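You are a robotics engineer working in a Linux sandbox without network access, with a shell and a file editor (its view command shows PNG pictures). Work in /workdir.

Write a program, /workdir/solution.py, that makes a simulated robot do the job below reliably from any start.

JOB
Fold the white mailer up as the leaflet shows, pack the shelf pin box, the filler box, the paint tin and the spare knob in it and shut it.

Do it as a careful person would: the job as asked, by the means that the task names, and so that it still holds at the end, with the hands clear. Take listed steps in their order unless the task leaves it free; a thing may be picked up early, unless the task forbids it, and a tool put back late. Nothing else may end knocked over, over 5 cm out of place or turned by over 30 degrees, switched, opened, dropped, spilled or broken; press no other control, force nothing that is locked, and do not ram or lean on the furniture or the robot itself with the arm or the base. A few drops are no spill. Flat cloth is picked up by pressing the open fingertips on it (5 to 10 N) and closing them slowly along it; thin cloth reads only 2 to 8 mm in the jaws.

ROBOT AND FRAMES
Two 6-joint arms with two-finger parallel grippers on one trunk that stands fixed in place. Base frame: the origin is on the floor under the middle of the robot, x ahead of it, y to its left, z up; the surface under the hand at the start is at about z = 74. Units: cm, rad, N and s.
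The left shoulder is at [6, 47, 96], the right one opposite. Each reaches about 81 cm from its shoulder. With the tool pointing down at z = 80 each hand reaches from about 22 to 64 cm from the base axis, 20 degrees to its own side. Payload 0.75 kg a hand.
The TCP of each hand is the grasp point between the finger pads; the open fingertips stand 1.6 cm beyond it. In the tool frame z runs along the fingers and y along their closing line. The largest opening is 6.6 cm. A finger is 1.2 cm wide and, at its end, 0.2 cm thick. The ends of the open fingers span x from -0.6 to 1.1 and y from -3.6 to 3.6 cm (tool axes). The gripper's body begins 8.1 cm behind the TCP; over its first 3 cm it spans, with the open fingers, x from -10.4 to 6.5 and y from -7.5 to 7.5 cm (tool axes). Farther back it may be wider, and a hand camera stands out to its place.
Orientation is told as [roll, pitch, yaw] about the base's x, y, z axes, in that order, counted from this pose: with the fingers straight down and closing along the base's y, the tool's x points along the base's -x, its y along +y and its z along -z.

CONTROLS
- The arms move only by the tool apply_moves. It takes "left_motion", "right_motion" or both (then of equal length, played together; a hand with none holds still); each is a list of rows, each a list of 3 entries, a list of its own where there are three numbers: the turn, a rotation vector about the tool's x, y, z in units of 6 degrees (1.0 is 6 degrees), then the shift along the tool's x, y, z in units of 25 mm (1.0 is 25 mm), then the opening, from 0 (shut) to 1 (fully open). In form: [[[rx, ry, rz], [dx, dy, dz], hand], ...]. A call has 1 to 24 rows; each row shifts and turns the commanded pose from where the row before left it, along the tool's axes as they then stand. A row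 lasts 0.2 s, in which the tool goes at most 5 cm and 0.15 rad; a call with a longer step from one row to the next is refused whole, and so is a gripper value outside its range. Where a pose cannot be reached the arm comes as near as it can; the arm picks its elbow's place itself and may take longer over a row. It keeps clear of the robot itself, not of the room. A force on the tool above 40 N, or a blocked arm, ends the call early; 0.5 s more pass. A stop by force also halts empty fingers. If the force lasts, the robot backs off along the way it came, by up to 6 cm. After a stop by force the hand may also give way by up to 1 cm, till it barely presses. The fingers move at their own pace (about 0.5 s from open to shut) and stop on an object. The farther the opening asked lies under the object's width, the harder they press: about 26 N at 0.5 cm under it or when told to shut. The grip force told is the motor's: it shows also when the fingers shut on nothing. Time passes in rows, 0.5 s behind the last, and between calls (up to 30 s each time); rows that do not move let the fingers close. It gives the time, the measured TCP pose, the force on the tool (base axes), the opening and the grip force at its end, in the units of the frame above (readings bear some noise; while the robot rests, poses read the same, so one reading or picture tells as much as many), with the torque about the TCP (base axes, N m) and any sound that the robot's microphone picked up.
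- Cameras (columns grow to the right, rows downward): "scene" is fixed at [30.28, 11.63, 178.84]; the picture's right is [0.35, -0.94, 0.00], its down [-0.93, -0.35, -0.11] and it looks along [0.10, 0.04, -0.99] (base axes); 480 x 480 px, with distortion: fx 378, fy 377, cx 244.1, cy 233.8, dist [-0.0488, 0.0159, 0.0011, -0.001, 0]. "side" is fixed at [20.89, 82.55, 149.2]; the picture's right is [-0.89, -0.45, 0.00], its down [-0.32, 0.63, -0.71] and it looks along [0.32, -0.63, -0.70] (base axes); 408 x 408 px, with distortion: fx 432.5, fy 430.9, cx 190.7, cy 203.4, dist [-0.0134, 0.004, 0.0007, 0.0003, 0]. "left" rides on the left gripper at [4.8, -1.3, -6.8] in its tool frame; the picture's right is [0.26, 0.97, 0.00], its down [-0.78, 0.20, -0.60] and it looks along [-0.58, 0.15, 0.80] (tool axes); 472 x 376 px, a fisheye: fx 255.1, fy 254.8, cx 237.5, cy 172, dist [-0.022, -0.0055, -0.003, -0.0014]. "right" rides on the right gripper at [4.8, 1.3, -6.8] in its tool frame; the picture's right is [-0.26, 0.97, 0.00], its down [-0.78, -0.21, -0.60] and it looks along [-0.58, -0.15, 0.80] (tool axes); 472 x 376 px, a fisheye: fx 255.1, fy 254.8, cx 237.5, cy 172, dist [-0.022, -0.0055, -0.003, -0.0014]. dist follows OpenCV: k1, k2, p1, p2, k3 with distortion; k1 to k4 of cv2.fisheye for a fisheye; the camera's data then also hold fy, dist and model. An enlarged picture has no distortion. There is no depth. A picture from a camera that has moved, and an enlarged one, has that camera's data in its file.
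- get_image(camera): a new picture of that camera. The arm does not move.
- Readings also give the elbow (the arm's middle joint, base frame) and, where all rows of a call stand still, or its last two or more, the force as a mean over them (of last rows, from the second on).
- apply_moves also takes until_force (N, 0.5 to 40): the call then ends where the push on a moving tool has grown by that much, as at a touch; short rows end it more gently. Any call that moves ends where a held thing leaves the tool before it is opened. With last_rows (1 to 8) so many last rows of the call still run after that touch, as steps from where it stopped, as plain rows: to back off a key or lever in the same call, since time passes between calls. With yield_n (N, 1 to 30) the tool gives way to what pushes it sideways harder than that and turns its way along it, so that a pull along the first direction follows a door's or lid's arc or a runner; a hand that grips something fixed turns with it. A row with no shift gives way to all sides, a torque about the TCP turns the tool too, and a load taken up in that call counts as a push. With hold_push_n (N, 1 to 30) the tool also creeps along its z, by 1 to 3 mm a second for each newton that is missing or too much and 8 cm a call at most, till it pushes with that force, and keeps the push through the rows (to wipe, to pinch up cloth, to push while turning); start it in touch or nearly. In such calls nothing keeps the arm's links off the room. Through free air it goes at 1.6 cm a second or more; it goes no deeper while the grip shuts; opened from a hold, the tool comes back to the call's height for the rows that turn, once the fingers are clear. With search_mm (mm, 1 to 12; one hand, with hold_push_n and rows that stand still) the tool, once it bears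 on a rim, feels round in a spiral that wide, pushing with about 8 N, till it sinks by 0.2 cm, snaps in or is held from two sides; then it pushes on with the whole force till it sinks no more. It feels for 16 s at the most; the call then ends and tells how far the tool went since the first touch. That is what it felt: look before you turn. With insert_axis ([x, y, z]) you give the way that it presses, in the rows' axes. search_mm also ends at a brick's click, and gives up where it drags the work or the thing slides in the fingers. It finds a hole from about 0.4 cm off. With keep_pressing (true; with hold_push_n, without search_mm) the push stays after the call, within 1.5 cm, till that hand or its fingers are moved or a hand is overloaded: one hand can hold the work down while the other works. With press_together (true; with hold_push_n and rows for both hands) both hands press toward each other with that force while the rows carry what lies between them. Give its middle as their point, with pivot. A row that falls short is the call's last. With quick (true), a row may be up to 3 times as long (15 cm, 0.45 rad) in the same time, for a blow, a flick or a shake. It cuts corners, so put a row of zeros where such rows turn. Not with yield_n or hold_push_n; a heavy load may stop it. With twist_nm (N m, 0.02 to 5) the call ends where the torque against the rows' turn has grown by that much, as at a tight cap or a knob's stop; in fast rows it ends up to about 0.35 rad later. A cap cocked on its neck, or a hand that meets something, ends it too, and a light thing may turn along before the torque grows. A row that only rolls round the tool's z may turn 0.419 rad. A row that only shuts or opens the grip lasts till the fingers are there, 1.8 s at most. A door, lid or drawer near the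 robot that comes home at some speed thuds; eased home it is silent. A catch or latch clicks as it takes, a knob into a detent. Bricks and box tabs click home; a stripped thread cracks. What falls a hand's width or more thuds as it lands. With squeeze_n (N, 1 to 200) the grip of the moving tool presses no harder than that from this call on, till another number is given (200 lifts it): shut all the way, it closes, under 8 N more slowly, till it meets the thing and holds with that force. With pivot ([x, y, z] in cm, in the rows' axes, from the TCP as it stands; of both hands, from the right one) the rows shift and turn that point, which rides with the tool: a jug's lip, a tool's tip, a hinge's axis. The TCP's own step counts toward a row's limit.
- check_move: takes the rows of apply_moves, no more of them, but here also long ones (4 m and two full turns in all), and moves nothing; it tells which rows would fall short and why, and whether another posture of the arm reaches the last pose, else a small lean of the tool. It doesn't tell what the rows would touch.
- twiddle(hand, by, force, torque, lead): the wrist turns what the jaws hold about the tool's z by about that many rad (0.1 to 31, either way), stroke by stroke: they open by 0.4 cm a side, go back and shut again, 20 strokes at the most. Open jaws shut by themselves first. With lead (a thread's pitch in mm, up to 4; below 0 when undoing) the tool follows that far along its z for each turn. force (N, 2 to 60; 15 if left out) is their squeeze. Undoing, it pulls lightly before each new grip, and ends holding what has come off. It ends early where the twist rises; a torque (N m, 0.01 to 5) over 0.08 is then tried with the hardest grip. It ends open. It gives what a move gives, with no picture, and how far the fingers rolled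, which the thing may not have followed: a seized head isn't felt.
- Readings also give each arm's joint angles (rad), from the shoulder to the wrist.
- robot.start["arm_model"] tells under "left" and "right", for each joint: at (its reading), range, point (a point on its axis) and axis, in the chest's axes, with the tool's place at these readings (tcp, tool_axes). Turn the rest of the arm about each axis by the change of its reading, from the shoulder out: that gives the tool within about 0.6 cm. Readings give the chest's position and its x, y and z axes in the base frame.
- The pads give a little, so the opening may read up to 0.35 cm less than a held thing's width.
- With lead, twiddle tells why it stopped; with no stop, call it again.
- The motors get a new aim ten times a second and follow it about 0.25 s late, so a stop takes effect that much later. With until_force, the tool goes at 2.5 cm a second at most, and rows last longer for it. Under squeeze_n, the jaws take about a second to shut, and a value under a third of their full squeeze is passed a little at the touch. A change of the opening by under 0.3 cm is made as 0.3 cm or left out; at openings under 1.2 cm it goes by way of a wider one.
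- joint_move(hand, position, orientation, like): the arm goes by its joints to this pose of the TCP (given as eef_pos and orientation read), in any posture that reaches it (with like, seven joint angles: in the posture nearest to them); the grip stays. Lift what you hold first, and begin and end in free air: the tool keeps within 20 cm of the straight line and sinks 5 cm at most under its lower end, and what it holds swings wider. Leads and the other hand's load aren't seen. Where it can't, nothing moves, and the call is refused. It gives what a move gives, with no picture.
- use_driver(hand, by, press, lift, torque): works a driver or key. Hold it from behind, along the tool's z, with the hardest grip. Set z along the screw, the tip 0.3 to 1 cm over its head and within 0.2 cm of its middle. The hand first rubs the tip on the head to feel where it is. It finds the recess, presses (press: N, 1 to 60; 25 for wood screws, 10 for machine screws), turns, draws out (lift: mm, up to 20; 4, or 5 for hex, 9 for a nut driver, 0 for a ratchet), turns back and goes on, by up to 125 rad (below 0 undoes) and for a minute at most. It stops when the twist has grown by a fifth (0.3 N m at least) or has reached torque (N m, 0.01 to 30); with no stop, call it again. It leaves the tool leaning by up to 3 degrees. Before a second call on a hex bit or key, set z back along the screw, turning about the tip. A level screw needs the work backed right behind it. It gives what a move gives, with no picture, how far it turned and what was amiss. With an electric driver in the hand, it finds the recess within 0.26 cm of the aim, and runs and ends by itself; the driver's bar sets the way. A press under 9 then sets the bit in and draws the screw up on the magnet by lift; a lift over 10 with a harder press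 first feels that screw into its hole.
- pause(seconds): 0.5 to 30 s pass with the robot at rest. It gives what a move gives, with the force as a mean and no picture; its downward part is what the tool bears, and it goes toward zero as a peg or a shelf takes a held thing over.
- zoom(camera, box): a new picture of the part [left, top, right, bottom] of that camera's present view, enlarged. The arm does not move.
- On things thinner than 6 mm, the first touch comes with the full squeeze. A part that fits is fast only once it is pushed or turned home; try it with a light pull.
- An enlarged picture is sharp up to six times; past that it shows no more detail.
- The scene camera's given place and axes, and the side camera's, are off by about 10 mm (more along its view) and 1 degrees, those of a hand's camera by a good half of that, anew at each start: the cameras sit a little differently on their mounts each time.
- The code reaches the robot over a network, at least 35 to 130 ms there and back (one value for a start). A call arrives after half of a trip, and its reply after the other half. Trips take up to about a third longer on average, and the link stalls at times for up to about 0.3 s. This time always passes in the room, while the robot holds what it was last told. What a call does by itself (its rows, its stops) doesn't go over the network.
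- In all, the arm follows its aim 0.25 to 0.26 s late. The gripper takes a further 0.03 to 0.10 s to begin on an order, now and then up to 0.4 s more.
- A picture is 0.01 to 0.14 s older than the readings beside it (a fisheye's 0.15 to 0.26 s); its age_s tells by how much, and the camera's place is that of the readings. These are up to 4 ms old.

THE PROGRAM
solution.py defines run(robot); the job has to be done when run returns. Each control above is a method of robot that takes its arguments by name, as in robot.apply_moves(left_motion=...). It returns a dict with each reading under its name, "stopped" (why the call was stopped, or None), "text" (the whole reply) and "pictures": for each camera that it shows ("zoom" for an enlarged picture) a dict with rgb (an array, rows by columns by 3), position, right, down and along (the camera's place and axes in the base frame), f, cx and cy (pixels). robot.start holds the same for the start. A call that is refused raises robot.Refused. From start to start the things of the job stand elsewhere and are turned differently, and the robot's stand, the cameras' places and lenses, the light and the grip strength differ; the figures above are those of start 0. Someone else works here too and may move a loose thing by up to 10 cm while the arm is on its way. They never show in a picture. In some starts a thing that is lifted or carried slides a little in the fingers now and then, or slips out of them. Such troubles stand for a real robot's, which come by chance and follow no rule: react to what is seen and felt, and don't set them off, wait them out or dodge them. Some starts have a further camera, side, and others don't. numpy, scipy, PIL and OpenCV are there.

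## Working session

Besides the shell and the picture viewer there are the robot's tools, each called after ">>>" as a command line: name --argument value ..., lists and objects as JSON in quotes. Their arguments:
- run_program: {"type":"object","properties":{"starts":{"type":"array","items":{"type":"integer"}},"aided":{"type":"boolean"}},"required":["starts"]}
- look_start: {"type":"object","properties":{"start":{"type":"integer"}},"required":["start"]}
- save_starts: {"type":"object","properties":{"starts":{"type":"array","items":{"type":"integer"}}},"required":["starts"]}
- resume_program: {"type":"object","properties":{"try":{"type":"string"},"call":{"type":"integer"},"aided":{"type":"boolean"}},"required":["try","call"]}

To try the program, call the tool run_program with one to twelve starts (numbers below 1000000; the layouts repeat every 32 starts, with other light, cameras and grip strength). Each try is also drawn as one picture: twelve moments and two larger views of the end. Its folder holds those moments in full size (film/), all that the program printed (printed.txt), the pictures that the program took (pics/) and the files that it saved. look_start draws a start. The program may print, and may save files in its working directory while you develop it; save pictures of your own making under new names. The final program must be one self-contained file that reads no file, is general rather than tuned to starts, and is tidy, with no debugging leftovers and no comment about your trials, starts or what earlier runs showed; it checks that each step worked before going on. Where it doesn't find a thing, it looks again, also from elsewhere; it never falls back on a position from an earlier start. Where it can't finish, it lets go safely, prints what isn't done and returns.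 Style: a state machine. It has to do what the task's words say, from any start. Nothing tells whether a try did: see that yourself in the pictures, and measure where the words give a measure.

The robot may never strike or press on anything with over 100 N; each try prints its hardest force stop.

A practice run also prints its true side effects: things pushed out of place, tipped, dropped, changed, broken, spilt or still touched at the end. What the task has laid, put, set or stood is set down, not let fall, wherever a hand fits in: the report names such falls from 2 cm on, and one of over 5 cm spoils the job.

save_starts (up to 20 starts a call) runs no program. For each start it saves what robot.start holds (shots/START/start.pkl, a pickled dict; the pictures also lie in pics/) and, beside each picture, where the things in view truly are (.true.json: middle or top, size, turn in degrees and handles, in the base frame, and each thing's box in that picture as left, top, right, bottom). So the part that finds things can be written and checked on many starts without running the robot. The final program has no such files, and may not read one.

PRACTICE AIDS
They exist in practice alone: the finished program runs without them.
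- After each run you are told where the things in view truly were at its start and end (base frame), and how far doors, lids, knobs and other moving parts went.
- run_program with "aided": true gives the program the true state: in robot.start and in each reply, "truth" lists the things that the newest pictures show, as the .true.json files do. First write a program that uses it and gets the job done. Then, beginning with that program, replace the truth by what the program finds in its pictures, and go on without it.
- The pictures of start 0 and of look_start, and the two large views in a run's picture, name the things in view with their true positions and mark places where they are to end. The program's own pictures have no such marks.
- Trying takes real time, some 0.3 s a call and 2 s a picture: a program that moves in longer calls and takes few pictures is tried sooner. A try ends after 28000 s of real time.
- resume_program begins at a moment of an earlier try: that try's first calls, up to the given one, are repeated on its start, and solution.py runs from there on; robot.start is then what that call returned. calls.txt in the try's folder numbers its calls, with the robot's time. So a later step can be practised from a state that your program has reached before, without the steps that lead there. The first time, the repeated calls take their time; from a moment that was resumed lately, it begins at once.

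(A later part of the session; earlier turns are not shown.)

```bash
cd /workdir && python dev/sum.py 064; wc -l src/*; ls dev
```

```text
1: |walls@13 p1:feR7 p2:feR19 p2:feR32 dF35 F82 p1:beR17 p1:beR29 B34 B80 |ears@175 dbeL89 feL90 dbeR90 dfeR92 |sides@288 oR24 oL25 drollh rollh!405 rollh!427 rollh!479 rollh!523 Giving up after too many tries (side R) END t=1254
2: |walls@13 p1:beL16 p1:beL28 dp1:feL8 p2:feL21 F33 F82 dB33 B80 |ears@167 dbeL90 feL94 dbeR90 feR91 |sides@254 oR23 oL24 rollhC dx!332 drollh!336 rollh!380 roll!429 rollhC |things@527 tu tu tu tu tu d tu tu |wings@671 wL33 wL97 dwR32 wR94 |tuck@760 dx!760 dx!771 dT61 |lid@813 L91 The mailer is f END t=1545
4: |walls@13 p1:beL17 p1:beL29 p1:feL17 p1:feL29 dF35 F82 dB34 B79 |ears@159 dbeL91 feL90 dbeR92 feR90 |sides@239 oR24 oL24 rollhC drollh!352 rollh!388 rollhC |things@500 tu d tu tu tu tu tu tu |wings@639 wL33 wL97 dwR34 wR92 |tuck@729 dT61 |lid@759 L91 The mailer is f END t=1538
6: |walls@13 p2:feR11 p2:feR25 F34 dF84 dp1:beL11 p1:beL24 dB33 B80 |ears@183 dbeL85 feL95 dbeR91 feR92 |sides@267 oR23 oL24 drollhhC drollhC |things@432 n n tun tu tu d tu tu tu tu |wings@604 dwL34 wL96 dwR33 wR92 |tuck@706 dT60 |lid@736 L79!736 L79!758 xxxxxx!782 !814 !825 !834 Giving up after too many tries (lid) END t=1647
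7: |walls@13 p1:beR10 p2:beR22 p1:feL8 p1:feL21 dF36 F82 dB32 B80 |ears@167 dbeR89 feR93 dbeL89 feL95 |sides@255 oL25 oR24 drollhC drollhC |things@415 tu n tu tu tu tu tux |wings@547 wR33 wR91 dwL32 wL95 |tuck@640 dT59 |lid@679 L79!679 L79!705 L79!732 L53x L53x L54x Giving up after too many tries (lid) END t=1461
9: |walls@13 p1:beL17 p1:beL29 p2:feR8 p1:feR23 dF35 F84 dB34 B80 |ears@174 dbeR91 feR91 dbeL91 feL93 |sides@263 oL24 oR23 drollhC drollhCx rollh!436 |things@505 d d tu tu tu tu tu tu tu tu |wings@680 dwR33 wR93 dwL33 wL91 |tuck@784 dT61 |lid@815 L80!815 The mailer is f END t=1632
10: |walls@13 p1:feL4 p1:beL17 p1:beL30 p1:feL19 p1:feL31 dF35 F82 dB32 B79 |ears@179 dbeR90 feR89 dbeL89 feL94 |sides@268 oL25 oR23 drollhC drollhCxxxx!361 xxxxxxxx!430 xxxxxxxx!459 xxxxxxxx!487 xxxxxxxx!518 xxxxxxxx!550 xxxxxxxx!580 xxxxxxxx!611 xxxxxxxx!642 Giving up after dev limit END t=1475
12: |walls@13 p2:feL7 p2:feL21 F35 dF82 p1:beR17 p2:beR25 dB33 B79 |ears@179 beR87 dfeR90 dbeL0x!229 beL0!260 beL0!273 beL0x!280 beL88x feL90 |sides@346 oL25 oR23 drollhC drollhC |things@504 d tu tu tu d tu tu tu tu |wings@660 dwR33 wR93 dwL34 wL96 |tuck@759 dT60 |lid@790 L91 The mailer is f END t=1515
13: |walls@13 p1:beL16 p1:beL28 p1:feL8 p1:feL22 dF34 F82 dB34 B80 |ears@160 dbeL86 feL90 dbeR89 feR90 |sides@249 oR23 oL23 drollhC oL29 drollhC |things@407 tu tu dx!453 tu tu tu tu |wings@545 wL33 wL95 dwR34 wR93 |tuck@640 dx!640 dT61 |lid@680 L91 The mailer is f END t=1282
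15: |walls@13 p1:beL16 p1:beL28 dp1:feL11 p1:feL21 dF34 F82 B34 B80 |ears@160 dbeL85 feL90 dbeR91 feR91 |sides@246 oR24 oL25 rollhC drollhCx |things@383 d tu tu tu tu tu |wings@497 dwL34 wL93 dwR34 wR96 |tuck@596 dT60 |lid@627 L91 The mailer is f END t=1264
16: |walls@13 p1:feL0 p1:feL16 p1:feL28 F35 dF82 p1:beL17 p2:beL29 B34 B80 |ears@173 dbeL84 feL92 dbeR92 feR87 |sides@260 oR24 oL25 rollhC drollh!368 rollh!405 rollh!450 rollhC |things@570 d tu tu tu tu tu tu tu tu |wings@732 dx!732 dwL0!737 wL33 wL93 dwR34 wR94 |tuck@869 dT59 |lid@902 L80!902 L79!926 The mailer is f END t=1847
17: |walls@13 p2:beR4 p2:beR20 p2:feL0 p1:feL8 p2:feL22 dF35 F82 dB31 B79 |ears@198 dbeR87 feR90 dbeL86 feL92 |sides@298 oL0!298 oL0!305 oL0!317 oL0!329 oL0!347 Giving up after too many tries (outer L) END t=643
   220 src/10_kin.py
   142 src/20_model.py
   308 src/30_vision.py
   309 src/40_arm.py
    94 src/45_room.py
   123 src/50_plan.py
   441 src/60_hands.py
   224 src/70_fold.py
   324 src/75_pack.py
    67 src/78_lid.py
   198 src/80_job.py
  2450 total
all.sh
b.sh
dbg.py
e1.py
e2.py
e3.py
e4.py
e5.py
e6.py
e7.py
ed.py
fake.py
fcal.py
hook.py
i1.py
i2.py
i3.py
i4.py
i5.py
i6.py
i7.py
i8.py
lg.sh
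lib0.py
lib1.py
mont.py
off.py
p1.py
p2.py
p3.py
p4.py
p5.py
p6.py
pk.py
probe.py
prof.sh
r.sh
s1.py
s2.py
s3.py
s4.py
s5.py
state.py
sum.py
t1.py
t10.py
t11.py
t12.py
t13.py
t14.py
t15.py
t16.py
t17.py
t18.py
t19.py
t2.py
t20.py
t3.py
t4.py
t5.py
t6.py
t7.py
t8.py
t9.py
top.py
v1.py
v2.py
v3.py
v4.py
vis0.py
vl.py
x1.py
```

```bash
cd /workdir && cat src/80_job.py src/78_lid.py
```

```text
# ---------------------------------------------------------------- the job

class GiveUp(Exception):
    """A part of the job has been tried often enough."""


class Job(Closer):
    """The state machine. A state makes one stroke at a time, and names the next state once its part is seen to be done."""

    PARTS = {'prepare': 'getting ready', 'find': 'finding the mailer', 'stand_walls': 'standing the front and back walls up',
             'turn_ears': 'turning the ears in', 'close_sides': 'closing the sides', 'pack_things': 'packing the things',
             'fold_wings': "folding the lid's wings", 'fold_tuck': 'folding the tuck flap', 'shut_lid': 'shutting the lid'}

    def __init__(self, robot):
        super().__init__(robot)
        self.state, self.upset = 'prepare', None
        self.tries = collections.Counter()
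        self.folded = set()

    def attempt(self, what, most):
        self.tries[what] += 1
        if self.tries[what] > most:
            raise GiveUp('too many tries (%s)' % what)

    def unfolded(self, names, least, most_tries):
        """The first of these creases that has not yet been seen at the least angle; late tries are judged more mildly."""
        for name in names:
            late = self.tries[name] >= most_tries - 1
            if self.box.angles[name] > least - 6 * late and (late or self.box.doubt[name] < 7.5):
                self.folded.add(name)
            if name not in self.folded:
                self.attempt(name, most_tries)
                return name
        return None

    def sprung(self, names, least):
        """Those of the creases that are now under the least angle, and so have to be folded again."""
        sprung = {name for name in names if self.box.angles[name] < least}
        self.folded -= sprung
        return sprung

    def sides(self):
        """The mailer's sides, that toward the left arm first."""
        return 'RL' if np.sin(self.box.spot[2]) > 0 else 'LR'

    # the states

    def prepare(self):
        for arm in self.arms.values():
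            arm.calibrate()
        return 'find'

    def find(self):
        self.survey(np.array([46, 28]), 32 + 10 * self.setbacks, np.arange(-180, 180, 5) * DEG)
        return 'stand_walls'

    def stand_walls(self):
        angles, wall = self.box.angles, self.unfolded(['front', 'back'], 73, 13)
        if wall is None:
            return 'turn_ears'
        ears = [wall + ' ear ' + n for n in SIGN]
        ear = max(ears, key=angles.get)
        strokes = self.wall_strokes(angles, wall, ear[-1])
        if angles[wall] > 30:
            self.bend(self.choose(strokes))
        elif angles[ear] > RAISED and (self.handles(angles) or any(self.possible(self.fitting(strokes), self.box.frame, .08))):
            self.bend(self.choose(strokes, lambda: [self.wall_strokes({**angles, wall: 38, ear: 31}, wall, ear[-1])]))
        else:
            self.pry(self.best_pry(ears))
        return 'stand_walls'

    def turn_ears(self):
        angles = self.box.angles
        ear = self.unfolded([wall + ' ear ' + n for n in self.sides() for wall in ('back', 'front')], 73, 5)
        if ear is None:
            return 'close_sides'
        n = ear[-1]

        def later():
            groups = [self.ear_strokes({**angles, ear: 88}, 'front', n)] if ear.startswith('back') else []
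            if 'front ear ' + OPPOSITE[n] in self.folded:
                groups += [self.tilt_strokes({**angles, **dict.fromkeys(EARS, 88)}, side) for side in SIGN]
            return groups
        self.sweep(self.choose(self.ear_strokes(angles, PANELS[ear].parent, n), later))
        return 'turn_ears'

    def close_sides(self):
        angles = self.box.angles
        n = next((n for n in self.sides() if 'outer ' + n not in self.box.locked), None)
        if n is None:
            return 'pack_things'
        outer, top, inner = (angles[name] for name in side_names(n))
        if outer > 80 and top + inner > 165:
            self.box.lock(closed_side(n))
            return 'close_sides'
        if self.sprung(EARS, 62):
            return 'turn_ears'
        self.sprung(['outer ' + n], 15)
        flat = self.unfolded(['outer ' + n, 'outer ' + OPPOSITE[n]], 15, 5)
        if flat:
            self.bend(self.choose(self.tilt_strokes(angles, flat[-1]), lambda: [self.tilt_strokes(angles, OPPOSITE[flat[-1]])]), 0)
        else:
            self.attempt('side ' + n, 5)
            self.roll(self.choose(self.roll_strokes(angles, n)))
        return 'close_sides'

    def pack_things(self):
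        item = next((item for item in self.items if not item.packed), None)
        if item is None:
            return 'fold_wings'
        self.attempt(item.name, 16)
        self.pack(item)
        return 'pack_things'

    def fold_wings(self):
        angles, wing = self.box.angles, self.unfolded(['wing ' + n for n in self.sides()], 88, 5)
        if wing is None:
            return 'fold_tuck'
        if angles[wing] < 15:
            self.bend(self.choose(self.crease_strokes(angles, wing[-1]), lambda: [self.wing_strokes({**angles, wing: 33}, wing[-1])]), 0)
            return 'fold_wings'
        ready = {**angles, wing: 95}
        last = 'wing ' + OPPOSITE[wing[-1]] in self.folded
        self.sweep(self.choose(self.wing_strokes(angles, wing[-1], 161 if angles[wing] < 70 else 170),
                               lambda: [self.tuck_strokes(ready), self.shut_strokes({**ready, 'tuck': 60})] if last else []))
        return 'fold_wings'

    def fold_tuck(self):
        angles = self.box.angles
        if not self.unfolded(['tuck'], 42, 5):
            return 'shut_lid'
        self.bend(self.choose(self.tuck_strokes(angles), lambda: [self.shut_strokes({**angles, 'tuck': 60})]), 5)
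        return 'fold_tuck'

    def shut_lid(self):
        if not self.unfolded(['lid'], 86, 6):
            return None
        if self.sprung(['wing L', 'wing R'], 76):
            return 'fold_wings'
        self.shut(self.choose(self.shut_strokes(self.box.angles)))
        return 'shut_lid'

    # trouble

    def let_all_go(self):
        if self.carried:
            self.put_back()
        for arm in self.arms.values():
            if arm.reading[2, 3] < TABLE + 16 or arm.gripping:
                self.back_off(arm)

    def recover(self):
        """Frees the hands and finds the mailer and its folds anew, if need be with the scene camera."""
        box, was = self.box, self.box.spot.copy()
        self.let_all_go()
        if self.room is None or self.setbacks > 2:
            for arm in self.arms.values():
                self.park(arm)
        if self.room is not None:
            self.make_room(self.left)
            try:
                self.check(self.left, 18, 3, 10)
            except Trouble:
                self.park(self.left)
                self.survey(box.spot, 22, box.spot[2] + np.arange(-60, 61, 5) * DEG * min(self.setbacks, 3))
        self.sure = isinstance(self.upset, Unseen) and np.linalg.norm((box.spot - was) * [1, 1, 15]) < 1.2
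        self.upset = None

    def step(self):
        try:
            if self.upset:
                self.recover()
            self.state = getattr(self, self.state)()
            self.setbacks, self.sure = 0, False
        except (Trouble, ValueError, self.robot.Refused) as trouble:
            print('Trouble while %s: %s' % (self.PARTS[self.state], trouble))
            self.upset, self.setbacks = trouble, self.setbacks + 1
            self.attempt(self.PARTS[self.state], 9)

    def run(self):
        try:
            while self.state:
                self.step()
            print('The mailer is folded, packed and shut.')
        except GiveUp as why:
            parts = list(self.PARTS)
            print('Giving up after %s. Not done: %s.' % (why, '; '.join(self.PARTS[part] for part in parts[parts.index(self.state):])))
        for last_step in [self.let_all_go] * bool(self.state) + [lambda: self.make_room(self.right), lambda: self.make_room(self.left)]:
            try:
                last_step()
            except (Trouble, self.robot.Refused) as trouble:
                print('While drawing the hands back:', trouble)


def run(robot):
    Job(robot).run()


# ---------------------------------------------------------------- the lid

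class Closer(Packer):

    def tuck_strokes(self, angles):
        lid, tuck = angles['lid'], angles['tuck']
        grips = [on_panel('tuck', (slant / 16, 24.2), slanted(1, 1, slant)) for slant in (0, -15, 15, -30, 30)]
        return self.bend_strokes(angles, 'tuck', grips, ['lid', 'tuck'], [(lid, tuck), (-9, 109)], [(lid, 66)], (lid, 62), 5)

    def crease_strokes(self, angles, n):
        """Breaks a wing's stiff crease in a pinch, which also keeps the mailer from turning under the holding hand."""
        wing, sx = 'wing ' + n, SIGN[n]
        grips = [on_panel(wing, (sx * (11 - slant / 60), 17.2 + slant / 110), slanted(sx, 1, slant)) for slant in (0, 15, 30, 45)]
        return self.bend_strokes(angles, wing, grips, [wing], [(angles[wing],), (62,)], [(34,)], (33,), 4.5, holds=self.holds(angles, n))

    def wing_strokes(self, angles, n, top=161):
        """Pushes a wing round by its foot, where the lid gives least, until it lies almost on the lid."""
        wing, sx = 'wing ' + n, SIGN[n]
        path = through([wing, 'lid'], [(angles[wing], angles['lid']), (angles[wing] + 20, angles['lid'] + 5), (top, angles['lid'] - 5)], 9)
        shapes, turned = [{**angles, **step} for step in path], np.array([step[wing] for step in path])
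        ways = [(first, last, roll) for first, last in (((45, 30), (50, -35)), ((60, 20), (55, -25))) for roll in (-90, -45, 0, 45, 90)]
        return [push_stroke(wing, (sx * 11.5, 16), shapes, turning(first, last, roll, sx, turned / top),
                            max((turned < 80).sum() - 1, 0), rest={wing: sprung_back(top - 5), 'lid': angles['lid']},
                            holds=self.holds(angles, n))
                for first, last, roll in ways]

    def fork(self, shape):
        """The lean, the gap and the place of the front finger of a hand that has the lid and its tuck between its fingertips."""
        moves = placed(shape)
        front, back = apply(moves[INDEX['tuck']], [(0, 25, 0)])[0], apply(moves[INDEX['lid']], [(0, 17.9, 0)])[0]
        slope = np.arctan2(front[2] - back[2], back[1] - front[1])
        lean = min(slope, 25 * DEG)
        return lean, min(OPEN, np.linalg.norm(back - front) + slope - lean), front

    def shut_strokes(self, angles):
        """Curls the tuck in and brings it down behind the front wall; then the back finger alone presses the lid home."""
        lid = angles['lid']
        path = through(['lid', 'tuck'], [(lid, angles['tuck']), (np.clip(lid, 12, 48), 100), (np.clip(lid, 22, 48), 124), (75, 124)], 4)
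        shapes = [{**angles, **step} for step in path]
        steps = [self.fork(shape) for shape in shapes]
        lean, gap, _ = steps[-1]
        for step in through(['lid', 'lean', 'gap'], [(75, lean / DEG, gap), (75, -12, 4.4), (75, -2, OPEN), (90, 0, OPEN)], 4)[1:]:
            shapes.append({**angles, 'lid': step['lid'], 'tuck': 90 + (90 - step['lid']) * .65})
            back = apply(placed(shapes[-1])[INDEX['lid']], [(0, 17.9, 0)])[0]
            steps.append((step['lean'] * DEG, step['gap'], back - spin(0, -step['lean'] * DEG)[:, 1] * step['gap']))
        strokes = []
        for aside, flip in itertools.product(np.array([0, -20, 20]) * DEG, (np.eye(4), FLIP)):
            poses = [pose(spin(0, -lean), front) @ pose(spin(1, aside) @ DOWN, (0, gap / 2, .5 * abs(aside))) @ flip for lean, gap, front in steps]
            strokes.append(Stroke([poses[0] @ shift(z=-4), *poses], [OPEN] + [step[1] for step in steps], [angles] + shapes,
                                  ('lid', 'tuck', 'front'), peak=len(path) + 1, rest={'lid': 48, 'tuck': 58}))
        return strokes

    def shut(self, stroke):
        arm, peak = self.left, stroke.peak
        self.reach(arm, stroke)
        self.undertake({'lid': 89, 'tuck': 88}, stroke.rest)
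        for part in np.split(np.arange(len(stroke.poses)), [3, peak // 2, peak - 5, peak, peak + 8]):
            self.trace(arm, stroke.poses[part], stroke.gaps[part], speed=.7, squeeze_n=8)
            arm.settle()
            self.note('shut %.0f/%.0f' % (stroke.shapes[part[-1]]['lid'], stroke.shapes[part[-1]]['tuck']))
        arm.follow([arm.aim] * 4, push=np.linspace(4, 18, 4))
        self.note('pressed')
        arm.push = 0.
        arm.line(shift(z=8) @ arm.aimed_pose())
        self.check(arm, 8, hidden=['tuck'])
```

```bash
cd /workdir && cat src/60_hands.py
```

```text
# ---------------------------------------------------------------- hands at work on the mailer

RIDGE_GAP = 4.2    # of the fingers that hold the mailer by a closed side
PARKED = {'left': np.array([0, -.3, 1.9, 0, 1.3, 0]), 'right': np.array([.2, -.3, 1.9, 0, 1.3, 0])}


def pinch_stroke(angles, name, grip, path, gap, back=4., **details):
    """Comes in along the fingers, pinches a panel and takes it through a list of folds."""
    shapes = [{**angles, **step} for step in path]
    poses = [placed(shape)[INDEX[name]] @ grip for shape in shapes]
    around = side_names(name[-1]) if angles.get('inner ' + name[-1], 0) > 78 else []
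    return Stroke([poses[0] @ shift(z=-back), poses[0]] + poses, [gap, gap] + [2 * HALF] * len(poses),
                  [angles, angles] + shapes, (name, PANELS[name].parent, *around), name=name, **details)


def bearing(name, point, shape, R):
    """The pose, turned as R, in which the shut fingers just bear on a panel's underside near a point of the flat blank."""
    move, panel = placed(shape)[INDEX[name]], PANELS[name]
    normal, shifts = -move[:3, 2], np.arange(0, 4, .07)
    near = np.stack(np.meshgrid(*[np.arange(-4, 4.1, .25)] * 2), -1).reshape(-1, 2) + point
    near = (apply(move, np.insert(near[within(panel.outline, near)], 2, 0, 1)) - apply(move, [(*point, 0)])) @ R
    blocked = finger_distance(near - shifts[:, None, None] * (normal @ R), 0).min(-1) < .05
    tip = apply(move, [(*point, 0)])[0] + normal * shifts[blocked].max(initial=0)
    return pose(R, tip)


def push_stroke(name, point, shapes, turns, release, touch=(), **details):
    """The shut fingers bear on a panel through the shapes, and go back with it as far as the shape numbered release."""
    poses = [bearing(name, p, shape, R) for p, shape, R in zip(np.broadcast_to(point, (len(shapes), 2)), shapes, turns)]
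    order = [*range(len(poses)), *range(len(poses) - 2, release - 1, -1)]
    first, last = (shift(*placed(shapes[k])[INDEX[name], :3, 2] * -.9) @ poses[k] for k in (0, release))
    return Stroke([first @ shift(z=-4), first, *(poses[k] for k in order), last @ shift(z=-5)], 0,
                  [shapes[k] for k in (0, 0, *order, release)], (name, *touch), name=name, peak=2 + len(poses), **details)


def leaning(lean, azimuth, roll):
    """A hand's turn, in degrees: its wrist leans toward the azimuth, and without a roll the depth camera is uppermost."""
    return spin(2, azimuth * DEG) @ spin(1, lean * DEG) @ spin(0, np.pi) @ spin(2, roll * DEG)


def turning(first, last, roll, sx, shares):
    """Turns on the way from one (lean, azimuth) to another, mirrored for the side with sx = -1."""
    return [leaning(lean, 90 - sx * (90 - azimuth), sx * roll)
            for lean, azimuth in first + np.subtract(last, first) * shares[:, None]]


def ear_tops(angles, n):
    """The frame between the top corners of a side's ears, and how far apart these are."""
    moves = placed(angles)
    front, back = (apply(moves[INDEX[wall + ' ear ' + n]], [(SIGN[n] * 11.05, y, HALF)])[0] for wall, y in (('front', -10.86), ('back', 10.86)))
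    _, y, z = back - front
    return pose(spin(0, np.arctan2(z, y)), (front + back) / 2), np.hypot(y, z)


def slanted(sx, sy, degrees):
    return sx * np.sin(degrees * DEG), sy * np.cos(degrees * DEG)


def both_ways(grip):
    return grip, grip @ FLIP


def through(names, corners, step=6.):
    """Folds in small steps along a list of angle tuples."""
    corners = np.array(corners, float).reshape(-1, len(names))
    rows = [corners[0]]
    for a, b in zip(corners, corners[1:]):
        rows += list(np.linspace(a, b, int(abs(b - a).max() / step) + 2)[1:])
    return [dict(zip(names, row)) for row in rows]


class Hands:
    """Looking, reaching, pinching and dragging."""

    def __init__(self, robot):
        self.robot = robot
        self.arms = {side: Arm(robot, side) for side in SHOULDER}
        self.left, self.right = self.arms['left'], self.arms['right']
        self.left.partner, self.right.partner = self.right, self.left
        self.box = Tracker(self.arms)
        self.room = None
        self.holding = False
        self.rng = np.random.default_rng(0)
        self.setbacks = 0          # troubles since a step last went through
        self.sure = False          # the mailer has just been found unmoved, after a close look that did not show it
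        self.under_way = []        # the sets of folds that the present stroke may leave
        self.skew = np.zeros(3)    # what the scene camera's places are off by

    def obstacles(self, arm):
        return np.vstack([apply(self.box.frame, card(self.box.angles)), self.room.points, arm.partner.outline()])

    def travel(self, arm, T, gap=None, wrist=None):
        """Takes the hand through free air to a pose in the base frame."""
        gap = arm.grip if gap is None else gap
        if arm.adrift:
            arm.resync()
        way = route(arm.side, arm.aim + arm.offset, arm.aim_for(T, wrist) + arm.offset, max(gap, arm.gap), self.obstacles(arm),
                    4.5 if arm.gripping else 2, self.rng)
        if way is None:
            raise Trouble('no free way for the %s hand' % arm.side)
        for q in way:
            arm.cross(q - arm.offset, gap)
        miss = gap_between(forward(arm.side, arm.links()), forward(arm.side, arm.aim))
        if np.linalg.norm(miss[:3]) > 3 or np.linalg.norm(miss[3:]) > 6 * DEG:
            arm.resync()
            raise Trouble('the %s hand did not arrive' % arm.side)
        arm.learn_lag()

    def trace(self, arm, poses, gaps=None, **options):
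        arm.trace(self.box.frame @ np.array(poses), gaps, **options)

    def look(self, arm):
        if not self.box.look(arm) and not self.sure:
            raise Unseen('the mailer is not where it was expected')

    def vantages(self, arm, target, nearest, farthest):
        """Free poses from which the hand's camera looks down on a point, and the effort of going to each."""
        rng = self.rng
        turns = leaning(*rng.uniform([0, -180, -180], [65, 180, 180], (2000, 3)).T)
        sights = apply(arm.mount, SIGHT * rng.uniform(nearest, farthest, (len(turns), 1)))
        poses = pose(turns, target - np.einsum('nij,nj->ni', turns, sights))
        q = inverse(arm.side, poses)
        effort = np.linalg.norm((q - arm.aim) * [4, 4, 3, 1, 1.5, .7], axis=1)
        usable = np.flatnonzero((joint_room(q) > .05) & ((poses @ arm.mount)[:, 2, :3] @ SIGHT < -.55))
        usable = usable[np.argsort(effort[usable] + rng.uniform(0, 3, len(usable)))[:150]]
        usable = usable[free_distance(arm.side, q[usable], OPEN, self.obstacles(arm)) > 3 + 2 * arm.gripping][:50]
        return poses[usable], effort[usable]

    def viewpoints(self, arm):
        """Such poses for the mailer, the most telling first."""
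        box, points = self.box, card(self.box.angles)
        weights = np.maximum([box.doubt.get(NAMES[i], 0) for i in CARD_OWNER], .5) ** 2
        poses, effort = self.vantages(arm, apply(box.frame, [np.average(points, 0, weights) / 2 + points.mean(0) / 2])[0], 21, 30)
        clear = clear_of_fingers(arm.sample, arm.mount)
        left = np.array([Sight(arm.sample, clear, *box.prior(arm, inv(box.frame) @ T)).promise() for T in poses]).reshape(-1, 25)
        return poses[np.argsort(np.log(np.hypot(left[:, 9:], 1.2 * DEG)).sum(1) + .4 * np.log(left[:, 6:9]).sum(1) + .15 * effort)]

    def overview(self, arm, names=(), within=2.5):
        """Looks at the mailer from well chosen places until it is found and these creases' angles are known."""
        failed = []
        for _ in range(4):
            T = next((T for T in self.viewpoints(arm) if all(np.linalg.norm((T - F)[:3, 0]) > .6 for F in failed)), None)
            if T is not None:
                self.travel(arm, T, 0 if arm.gripping else OPEN, 1)
                if not self.box.look(arm):
                    failed.append(T)
                    self.box.disturb(2, 6)
                elif all(self.box.doubt[name] < within for name in names):
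                    return
        if len(failed) == 4 or self.box.slide.any():
            raise Trouble('the mailer is not where it was expected')

    def check(self, arm, doubt, cm=.7, degrees=3, hidden=()):
        """After a stroke: measures the mailer's place, and which of the possible folds it has."""
        box, folds = self.box, next(iter(self.under_way), {})
        box.disturb(cm, degrees)
        box.expect({name: angle for name, angle in box.angles.items() if angle > 5 and box.doubt[name] < 3}, 3)
        box.outcomes = self.under_way
        box.expect(folds, doubt)
        self.overview(arm, set(folds) - box.locked - set(hidden))
        self.under_way = []

    def undertake(self, *outcomes):
        """Notes the sets of folds that a stroke may leave: these, or the present ones."""
        self.under_way = [*outcomes, {name: self.box.angles[name] for name in outcomes[0]}]

    def park(self, arm):
        self.travel(arm, forward(arm.side, PARKED[arm.side]), OPEN, 1)

    def make_room(self, arm):
        if abs(arm.partner.aim - PARKED[arm.partner.side]).max() > .2:
            self.park(arm.partner)

    def survey(self, near, radius, yaws):
        """Finds the mailer and maps the table, first with the scene camera and then with the left hand's."""
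        box, picture = self.box, self.robot.get_image(camera='scene')['pictures']['scene']
        view = TopView(picture, shift(*self.skew) @ camera_pose(picture))
        spot, score = view.find(view.white, faces(box.angles), near, radius, yaws)
        if score < .3:
            raise Trouble('the mailer is not in sight')
        self.room = Room(view, spot, box.angles)
        box.disturb(3, 4, spot)
        self.park(self.right)
        self.overview(self.left)
        self.skew[:2] += box.spot[:2] - spot[:2]
        self.room = Room(TopView(picture, shift(*self.skew) @ camera_pose(picture)), box.spot, box.angles)

    # choosing where the mailer has to lie for a stroke

    def hold_margins(self, holds, frames):
        poses = frames[..., None, :, :] @ holds
        margins = reach_margin('right', poses[..., None, :, :], 1)
        return poses, np.minimum(margins, (poses[..., 0, 3] - self.room.front - 4) / 10)

    def margin(self, arm, stroke, frames):
        poses = frames[..., None, :, :] @ stroke.poses[stroke.keys]
        margin = reach_margin(arm.side, poses, stroke.wrist)
        if hasattr(stroke, 'rests'):
            margin = np.minimum(margin, (apply(frames, stroke.rests)[..., 0].min(-1) - self.room.front - 1) / 10)
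        if stroke.holds is not None:
            margin = np.minimum(margin, self.hold_margins(stroke.holds, frames)[1].max(-1))
        return margin

    def keeps_from(self, arm, stroke, frame, points):
        q = inverse(arm.side, frame @ stroke.poses[stroke.keys], stroke.wrist)
        local = apply(inv(forward(arm.side, q)), points)
        return min(body_distance(arm.side, local).min(), finger_distance(local, OPEN).min(),
                   arm_distance(arm.side, q, points).min())

    def best_hold(self, stroke, frame, spare):
        """The right hand's best pose for holding the mailer during a stroke of the left; None if there is none."""
        poses, margins = self.hold_margins(stroke.holds, frame)
        firm = ~CARRIED[INDEX['outer ' + 'LR'[int(stroke.holds[0, 0, 3] > 0)]], CARD_OWNER]
        swept = np.vstack([card(stroke.shapes[k])[firm] for k in stroke.keys[::2]])
        things = np.vstack([self.room.points, apply(frame, swept[swept[:, 2] > 1])])
        for i in np.argsort(-np.minimum(margins, .1 if stroke.holds[0, 2, 3] > 3 else .3), kind='stable'):
            near, outline = apply(inv(poses[i]), things), arm_outline('right', inverse('right', poses[i]), OPEN)
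            if (margins[i] > spare / 20 and body_distance('right', near).min() > .5 + spare / 2
                    and (stroke.holds[i, 2, 3] > 3 or finger_distance(near, OPEN).min() > .8 + spare / 2)
                    and self.keeps_from(self.left, stroke, frame, outline) > 2 + spare):
                return stroke.holds[i]
        return None

    def is_free(self, arm, stroke, frame, spare=0.):
        q = inverse(arm.side, frame @ stroke.poses[stroke.keys], stroke.wrist)
        return (self.keeps_from(arm, stroke, frame, self.room.points) > 1.5 + spare
                and all(arm_distance(arm.side, q[i], apply(frame, card(stroke.shapes[k]))) > 1 + spare
                        for i, k in enumerate(stroke.keys))
                and (stroke.holds is None or self.best_hold(stroke, frame, spare) is not None))

    def possible(self, strokes, frame, least, spare=0.):
        """The strokes that the left arm can make with the mailer in this frame, the best first."""
        arm = self.left
        margins = [self.margin(arm, stroke, frame) for stroke in strokes]
        order = np.argsort([self.rng.uniform(0, .15 * self.setbacks) - min(m, .4) - .15 * (stroke.wrist == arm.wrist)
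                            for m, stroke in zip(margins, strokes)])
        return (strokes[i] for i in order if margins[i] > least and self.is_free(arm, strokes[i], frame, spare))

    def fitting(self, strokes):
        strokes = [stroke for stroke in strokes if stroke.clearance('left') > .1]
        if not strokes:
            raise Trouble('the hand does not fit in')
        return strokes + [stroke.other_wrist() for stroke in strokes]

    def worth(self, strokes, worth):
        """Lowers each spot's worth to how well the left arm could make one of the strokes there."""
        worth = worth.copy()
        if strokes[0].holds is not None:
            good = worth > .1
            worth[good] = np.minimum(worth[good], self.hold_margins(strokes[0].holds, SPOT_FRAMES[good])[1].max(-1))
        good = worth > .1
        frames, best = SPOT_FRAMES[good], np.full(good.sum(), -1.)
        for stroke in strokes:
            hopeful = np.flatnonzero(best < worth[good])
            for T in stroke.poses[[len(stroke.poses) * 2 // 3, 0]]:
                hopeful = hopeful[reach_margin('left', frames[hopeful, None] @ T, stroke.wrist) > np.maximum(best[hopeful], .1)]
            best[hopeful] = np.maximum(best[hopeful], self.margin(self.left, stroke, frames[hopeful]))
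        worth[good] = np.minimum(worth[good], best)
        return worth

    def free_spots(self):
        return np.where(self.room.margin(self.box.angles, SPOT_FRAMES) > 0, .35, -1)

    def choose(self, strokes, later=tuple):
        """The best of the strokes; first the mailer is dragged round, if need be, to where the later ones also suit."""
        strokes = self.fitting(strokes)
        for least in (.08, .02, .02, 0):
            for stroke in self.possible(strokes, self.box.frame, least):
                return stroke
            worth = self.worth(strokes, self.free_spots())
            penalty = np.where(worth > .1, 60 * (.35 - worth), np.inf)
            for group in later():
                then = self.worth(self.fitting(group), worth)
                penalty += np.where(then > .1, 50 * (.35 - then), 35)
            self.bring(penalty, lambda cell: any(self.possible(strokes, SPOT_FRAMES[cell], .1, .7)))
        raise Trouble('no place is found for the mailer')

    def handles(self, angles, least=-.05):
        """The best pinches by which the mailer can be dragged from where it lies; a wing is the last resort."""
        options = [('wing ' + n, (sx * 10, 17), slanted(sx, 1, slant), 0) for n, sx in SIGN.items() for slant in (80, 55)
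                   if angles['back'] > 60 and angles['wing ' + n] < 10]
        if angles['front'] > RAISED:
            options += [('front', (sx * x, -8.8), slanted(sx, -1, slant), max(angles['front'], 50))
                        for sx in (-1, 1) for x, slant in ((2.4, 0), (3.5, 35))]
        for wall, sy in (('front', -1), ('back', 1)):
            for n, sx in SIGN.items():
                ear = wall + ' ear ' + n
                if angles['front'] < 60 and max(angles[ear], angles[wall]) > RAISED:
                    options += [(ear, (sx * 11.3, sy * 8.5), slanted(sx, sy, slant), max(angles[ear], 52 * (angles[wall] < 30)))
                                for slant in (90, 60, 40)]
        options += [('front ear ' + n, (sx * 11.3, -8.8), slanted(-sx, -1, slant), 90)
                    for n, sx in SIGN.items() if angles['inner ' + n] > 78 for slant in (15, 40)]
        strokes = [pinch_stroke(angles, name, grip, [{name: angle}], 5.8 if angle > angles[name] + 10 else 4)
                   for name, tip, toward, angle in options for grip in both_ways(on_panel(name, tip, toward))]
        strokes = [stroke for stroke in strokes if stroke.clearance('left') > .8]
        strokes = list(self.possible(strokes + [stroke.other_wrist() for stroke in strokes], self.box.frame, least))
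        return ([stroke for stroke in strokes if 'wing' not in stroke.name] or strokes)[:5]

    def bring(self, penalty, allowed):
        """Drags the mailer to an allowed spot with a low penalty, or as near to one as a single grip allows."""
        arm, start = self.left, spot_cell(self.box.spot)
        stands = self.room.margin(self.box.angles, SPOT_FRAMES)
        price = 1 + 2 * np.clip(1.5 - stands, 0, 9) ** 2
        penalty = penalty + 2 * price
        plans = []
        for handle in self.handles(self.box.angles):
            usable = (self.margin(arm, handle, SPOT_FRAMES) > .03) & (stands > min(-.5, stands[start] - 1))
            held = inverse(arm.side, SPOT_FRAMES @ handle.poses[1], handle.wrist)
            plans.append((handle, *spread_from(start, np.where(usable, price, np.inf), held)))
        if not plans:
            raise Trouble('the mailer offers no grip')
        totals = np.array([total + penalty for _, total, _ in plans])
        for k in np.argsort(totals, axis=None)[:300]:
            i, *cell = np.unravel_index(k, totals.shape)
            if np.isfinite(totals.flat[k]) and allowed(tuple(cell)):
                return self.drag(plans[i][0], plans[i][2], tuple(cell), start)
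        goals = SPOTS[np.isfinite(penalty)]
        if not len(goals):
            raise Trouble('no place is found for the mailer')
        far = abs(wrap(SPOTS[0, 0, :, 2, None] - goals[:, 2])).min(1)
        totals = np.array([total + 200 * far + 2 * price for _, total, _ in plans])
        i, *cell = np.unravel_index(totals.argmin(), totals.shape)
        self.drag(plans[i][0], plans[i][2], tuple(cell), start)

    def drag(self, handle, back, cell, start):
        arm, spots = self.left, []
        while cell != start:
            spots.insert(0, SPOTS[cell])
            i, j, k = np.subtract(cell, back[cell])
            cell = (i, j, k % SPOTS.shape[2])
        if not spots:
            raise Trouble('the mailer cannot be brought into reach')
        self.pinch(arm, handle)
        spots = np.array([self.box.spot] + spots)
        spots[:, 2] = np.unwrap(spots[:, 2])
        for _ in range(2):
            spots[1:-1] = (spots[:-2] + 2 * spots[1:-1] + spots[2:]) / 4
        held = inv(self.box.frame) @ arm.aimed_pose()
        try:
            arm.trace(shift(z=self.box.x[3] + .1) @ on_table(spots[1:]) @ held, speed=2.2)
        finally:
            now = arm.pose() @ inv(held)
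            self.box.disturb(1, 3, [now[0, 3], now[1, 3], np.arctan2(now[1, 0], now[0, 0])])
        self.let_go(arm, handle.gaps[0])
        self.box.expect({handle.name: max(self.box.angles[handle.name], sprung_back(handle.shapes[-1][handle.name]))}, 4)
        self.look(arm)

    # holding and pinching

    def hold(self, stroke):
        """The right hand's open fingers press the mailer down by a flap, or with their sides by two ears or a closed side."""
        arm, holds = self.right, (self.best_hold(stroke, self.box.frame, spare) for spare in (.7, 0, -.7))
        T = next((T for T in holds if T is not None), None)
        if T is None:
            raise Trouble('the right hand finds no hold')
        n, high = 'LR'[int(T[0, 3] > 0)], T[2, 3] > 3
        self.lift_hold()
        views = self.box.frame @ ([pose(leaning(lean, 90 - 90 * SIGN[n] + aside, 0), (SIGN[n] * x, -1, 10))
                                   for x in (14, 17) for lean in (45, 54) for aside in (0, -20, 20)] if high else [shift(z=3.5) @ T])
        ease = np.minimum(reach_margin('right', views[:, None], 1), free_distance('right', inverse('right', views), OPEN, self.obstacles(arm)) / 20)
        self.travel(arm, views[np.minimum(ease, .1).argmax()], OPEN, 1)
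        self.box.look(arm)
        if high:
            closed = 'outer ' + n in self.box.locked
            if not closed:
                T = ear_tops(self.box.angles, n)[0] @ pose(T[:3, :3]) @ shift(*-FLANK)
            arm.jaws(RIDGE_GAP if closed else OPEN, rows=1)
            self.travel(arm, self.box.frame @ shift(z=2.2) @ T, wrist=1)
        self.holding = True
        self.trace(arm, [shift(z=1) @ T])
        self.trace(arm, [T], push=19 if high else 15, speed=.35)
        arm.level()
        if high:
            self.box.disturb(.4, 2)
            self.box.expect({name: self.box.angles[name] for name in ('front', 'back', 'outer ' + n, 'front ear ' + n, 'back ear ' + n)}, 7)
        self.note('held', arm=arm)

    def draw_walls(self, n, goal):
        """The right hand's fingers, lying on side n's ears, close and sink so that the walls come to these angles."""
        arm, box = self.right, self.box
        steps = through(list(goal), [[box.angles[wall] for wall in goal], list(goal.values())], 2.5)
        frames, widths = map(np.array, zip(*[ear_tops({**box.angles, **step}, n) for step in steps]))
        self.trace(arm, frames @ inv(frames[0]) @ inv(box.frame) @ arm.aimed_pose(), arm.grip + widths - widths[0])
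        arm.level()
        box.disturb(.3, 1.5)
        box.expect(goal, 6)

    def lift_hold(self):
        arm = self.right
        if self.holding:
            arm.push, self.holding = 0., False
            arm.line(shift(z=2.2 if self.box.locked else 5) @ arm.aimed_pose())
            self.box.disturb(.5, 2)
            self.box.expect({wall: min(self.box.angles[wall], 83) for wall in ('front', 'back')}, 6)

    def release(self):
        if self.holding:
            self.lift_hold()
            self.park(self.right)

    def reach(self, arm, stroke):
        """Goes to where a stroke begins and takes a close look there."""
        if self.holding and (stroke.holds is None or self.keeps_from(arm, stroke, self.box.frame, self.right.outline()) < 1.5):
            self.release()
        if not self.holding:
            self.make_room(arm)
        self.travel(arm, self.box.frame @ stroke.poses[0], stroke.gaps[0], stroke.wrist)
        if stroke.holds is not None and not self.holding:
            self.hold(stroke)
        self.box.disturb(.3, 1)
        self.look(arm)
        if stroke.rest:
            self.undertake(stroke.rest)

    def pinch(self, arm, stroke):
        self.reach(arm, stroke)
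        self.trace(arm, stroke.poses[:2], speed=1.3)
        arm.jaws(0, 26, 6)
        self.box.disturb(.5, 3)
        if not .08 < arm.gap < 1.3:
            raise Trouble('the card is not between the fingers')
        arm.gripping = True

    def let_go(self, arm, gap, back=4.):
        arm.relax()
        arm.jaws(gap)
        arm.line(arm.aimed_pose() @ shift(z=-back))

    def back_off(self, arm):
        """Lets go of whatever the hand has or holds down, and draws it up."""
        pressing = self.holding and arm is self.right
        arm.relax()
        arm.aim = arm.links()
        steps = [lambda: arm.jaws(min(OPEN, arm.gap + 2.5)), arm.resync, lambda: arm.line(shift(z=2) @ arm.aimed_pose() @ shift(z=-5))]
        for step in [self.lift_hold] if pressing else steps:
            try:
                step()
            except (Trouble, self.robot.Refused) as trouble:
                print('While backing off:', trouble)
```

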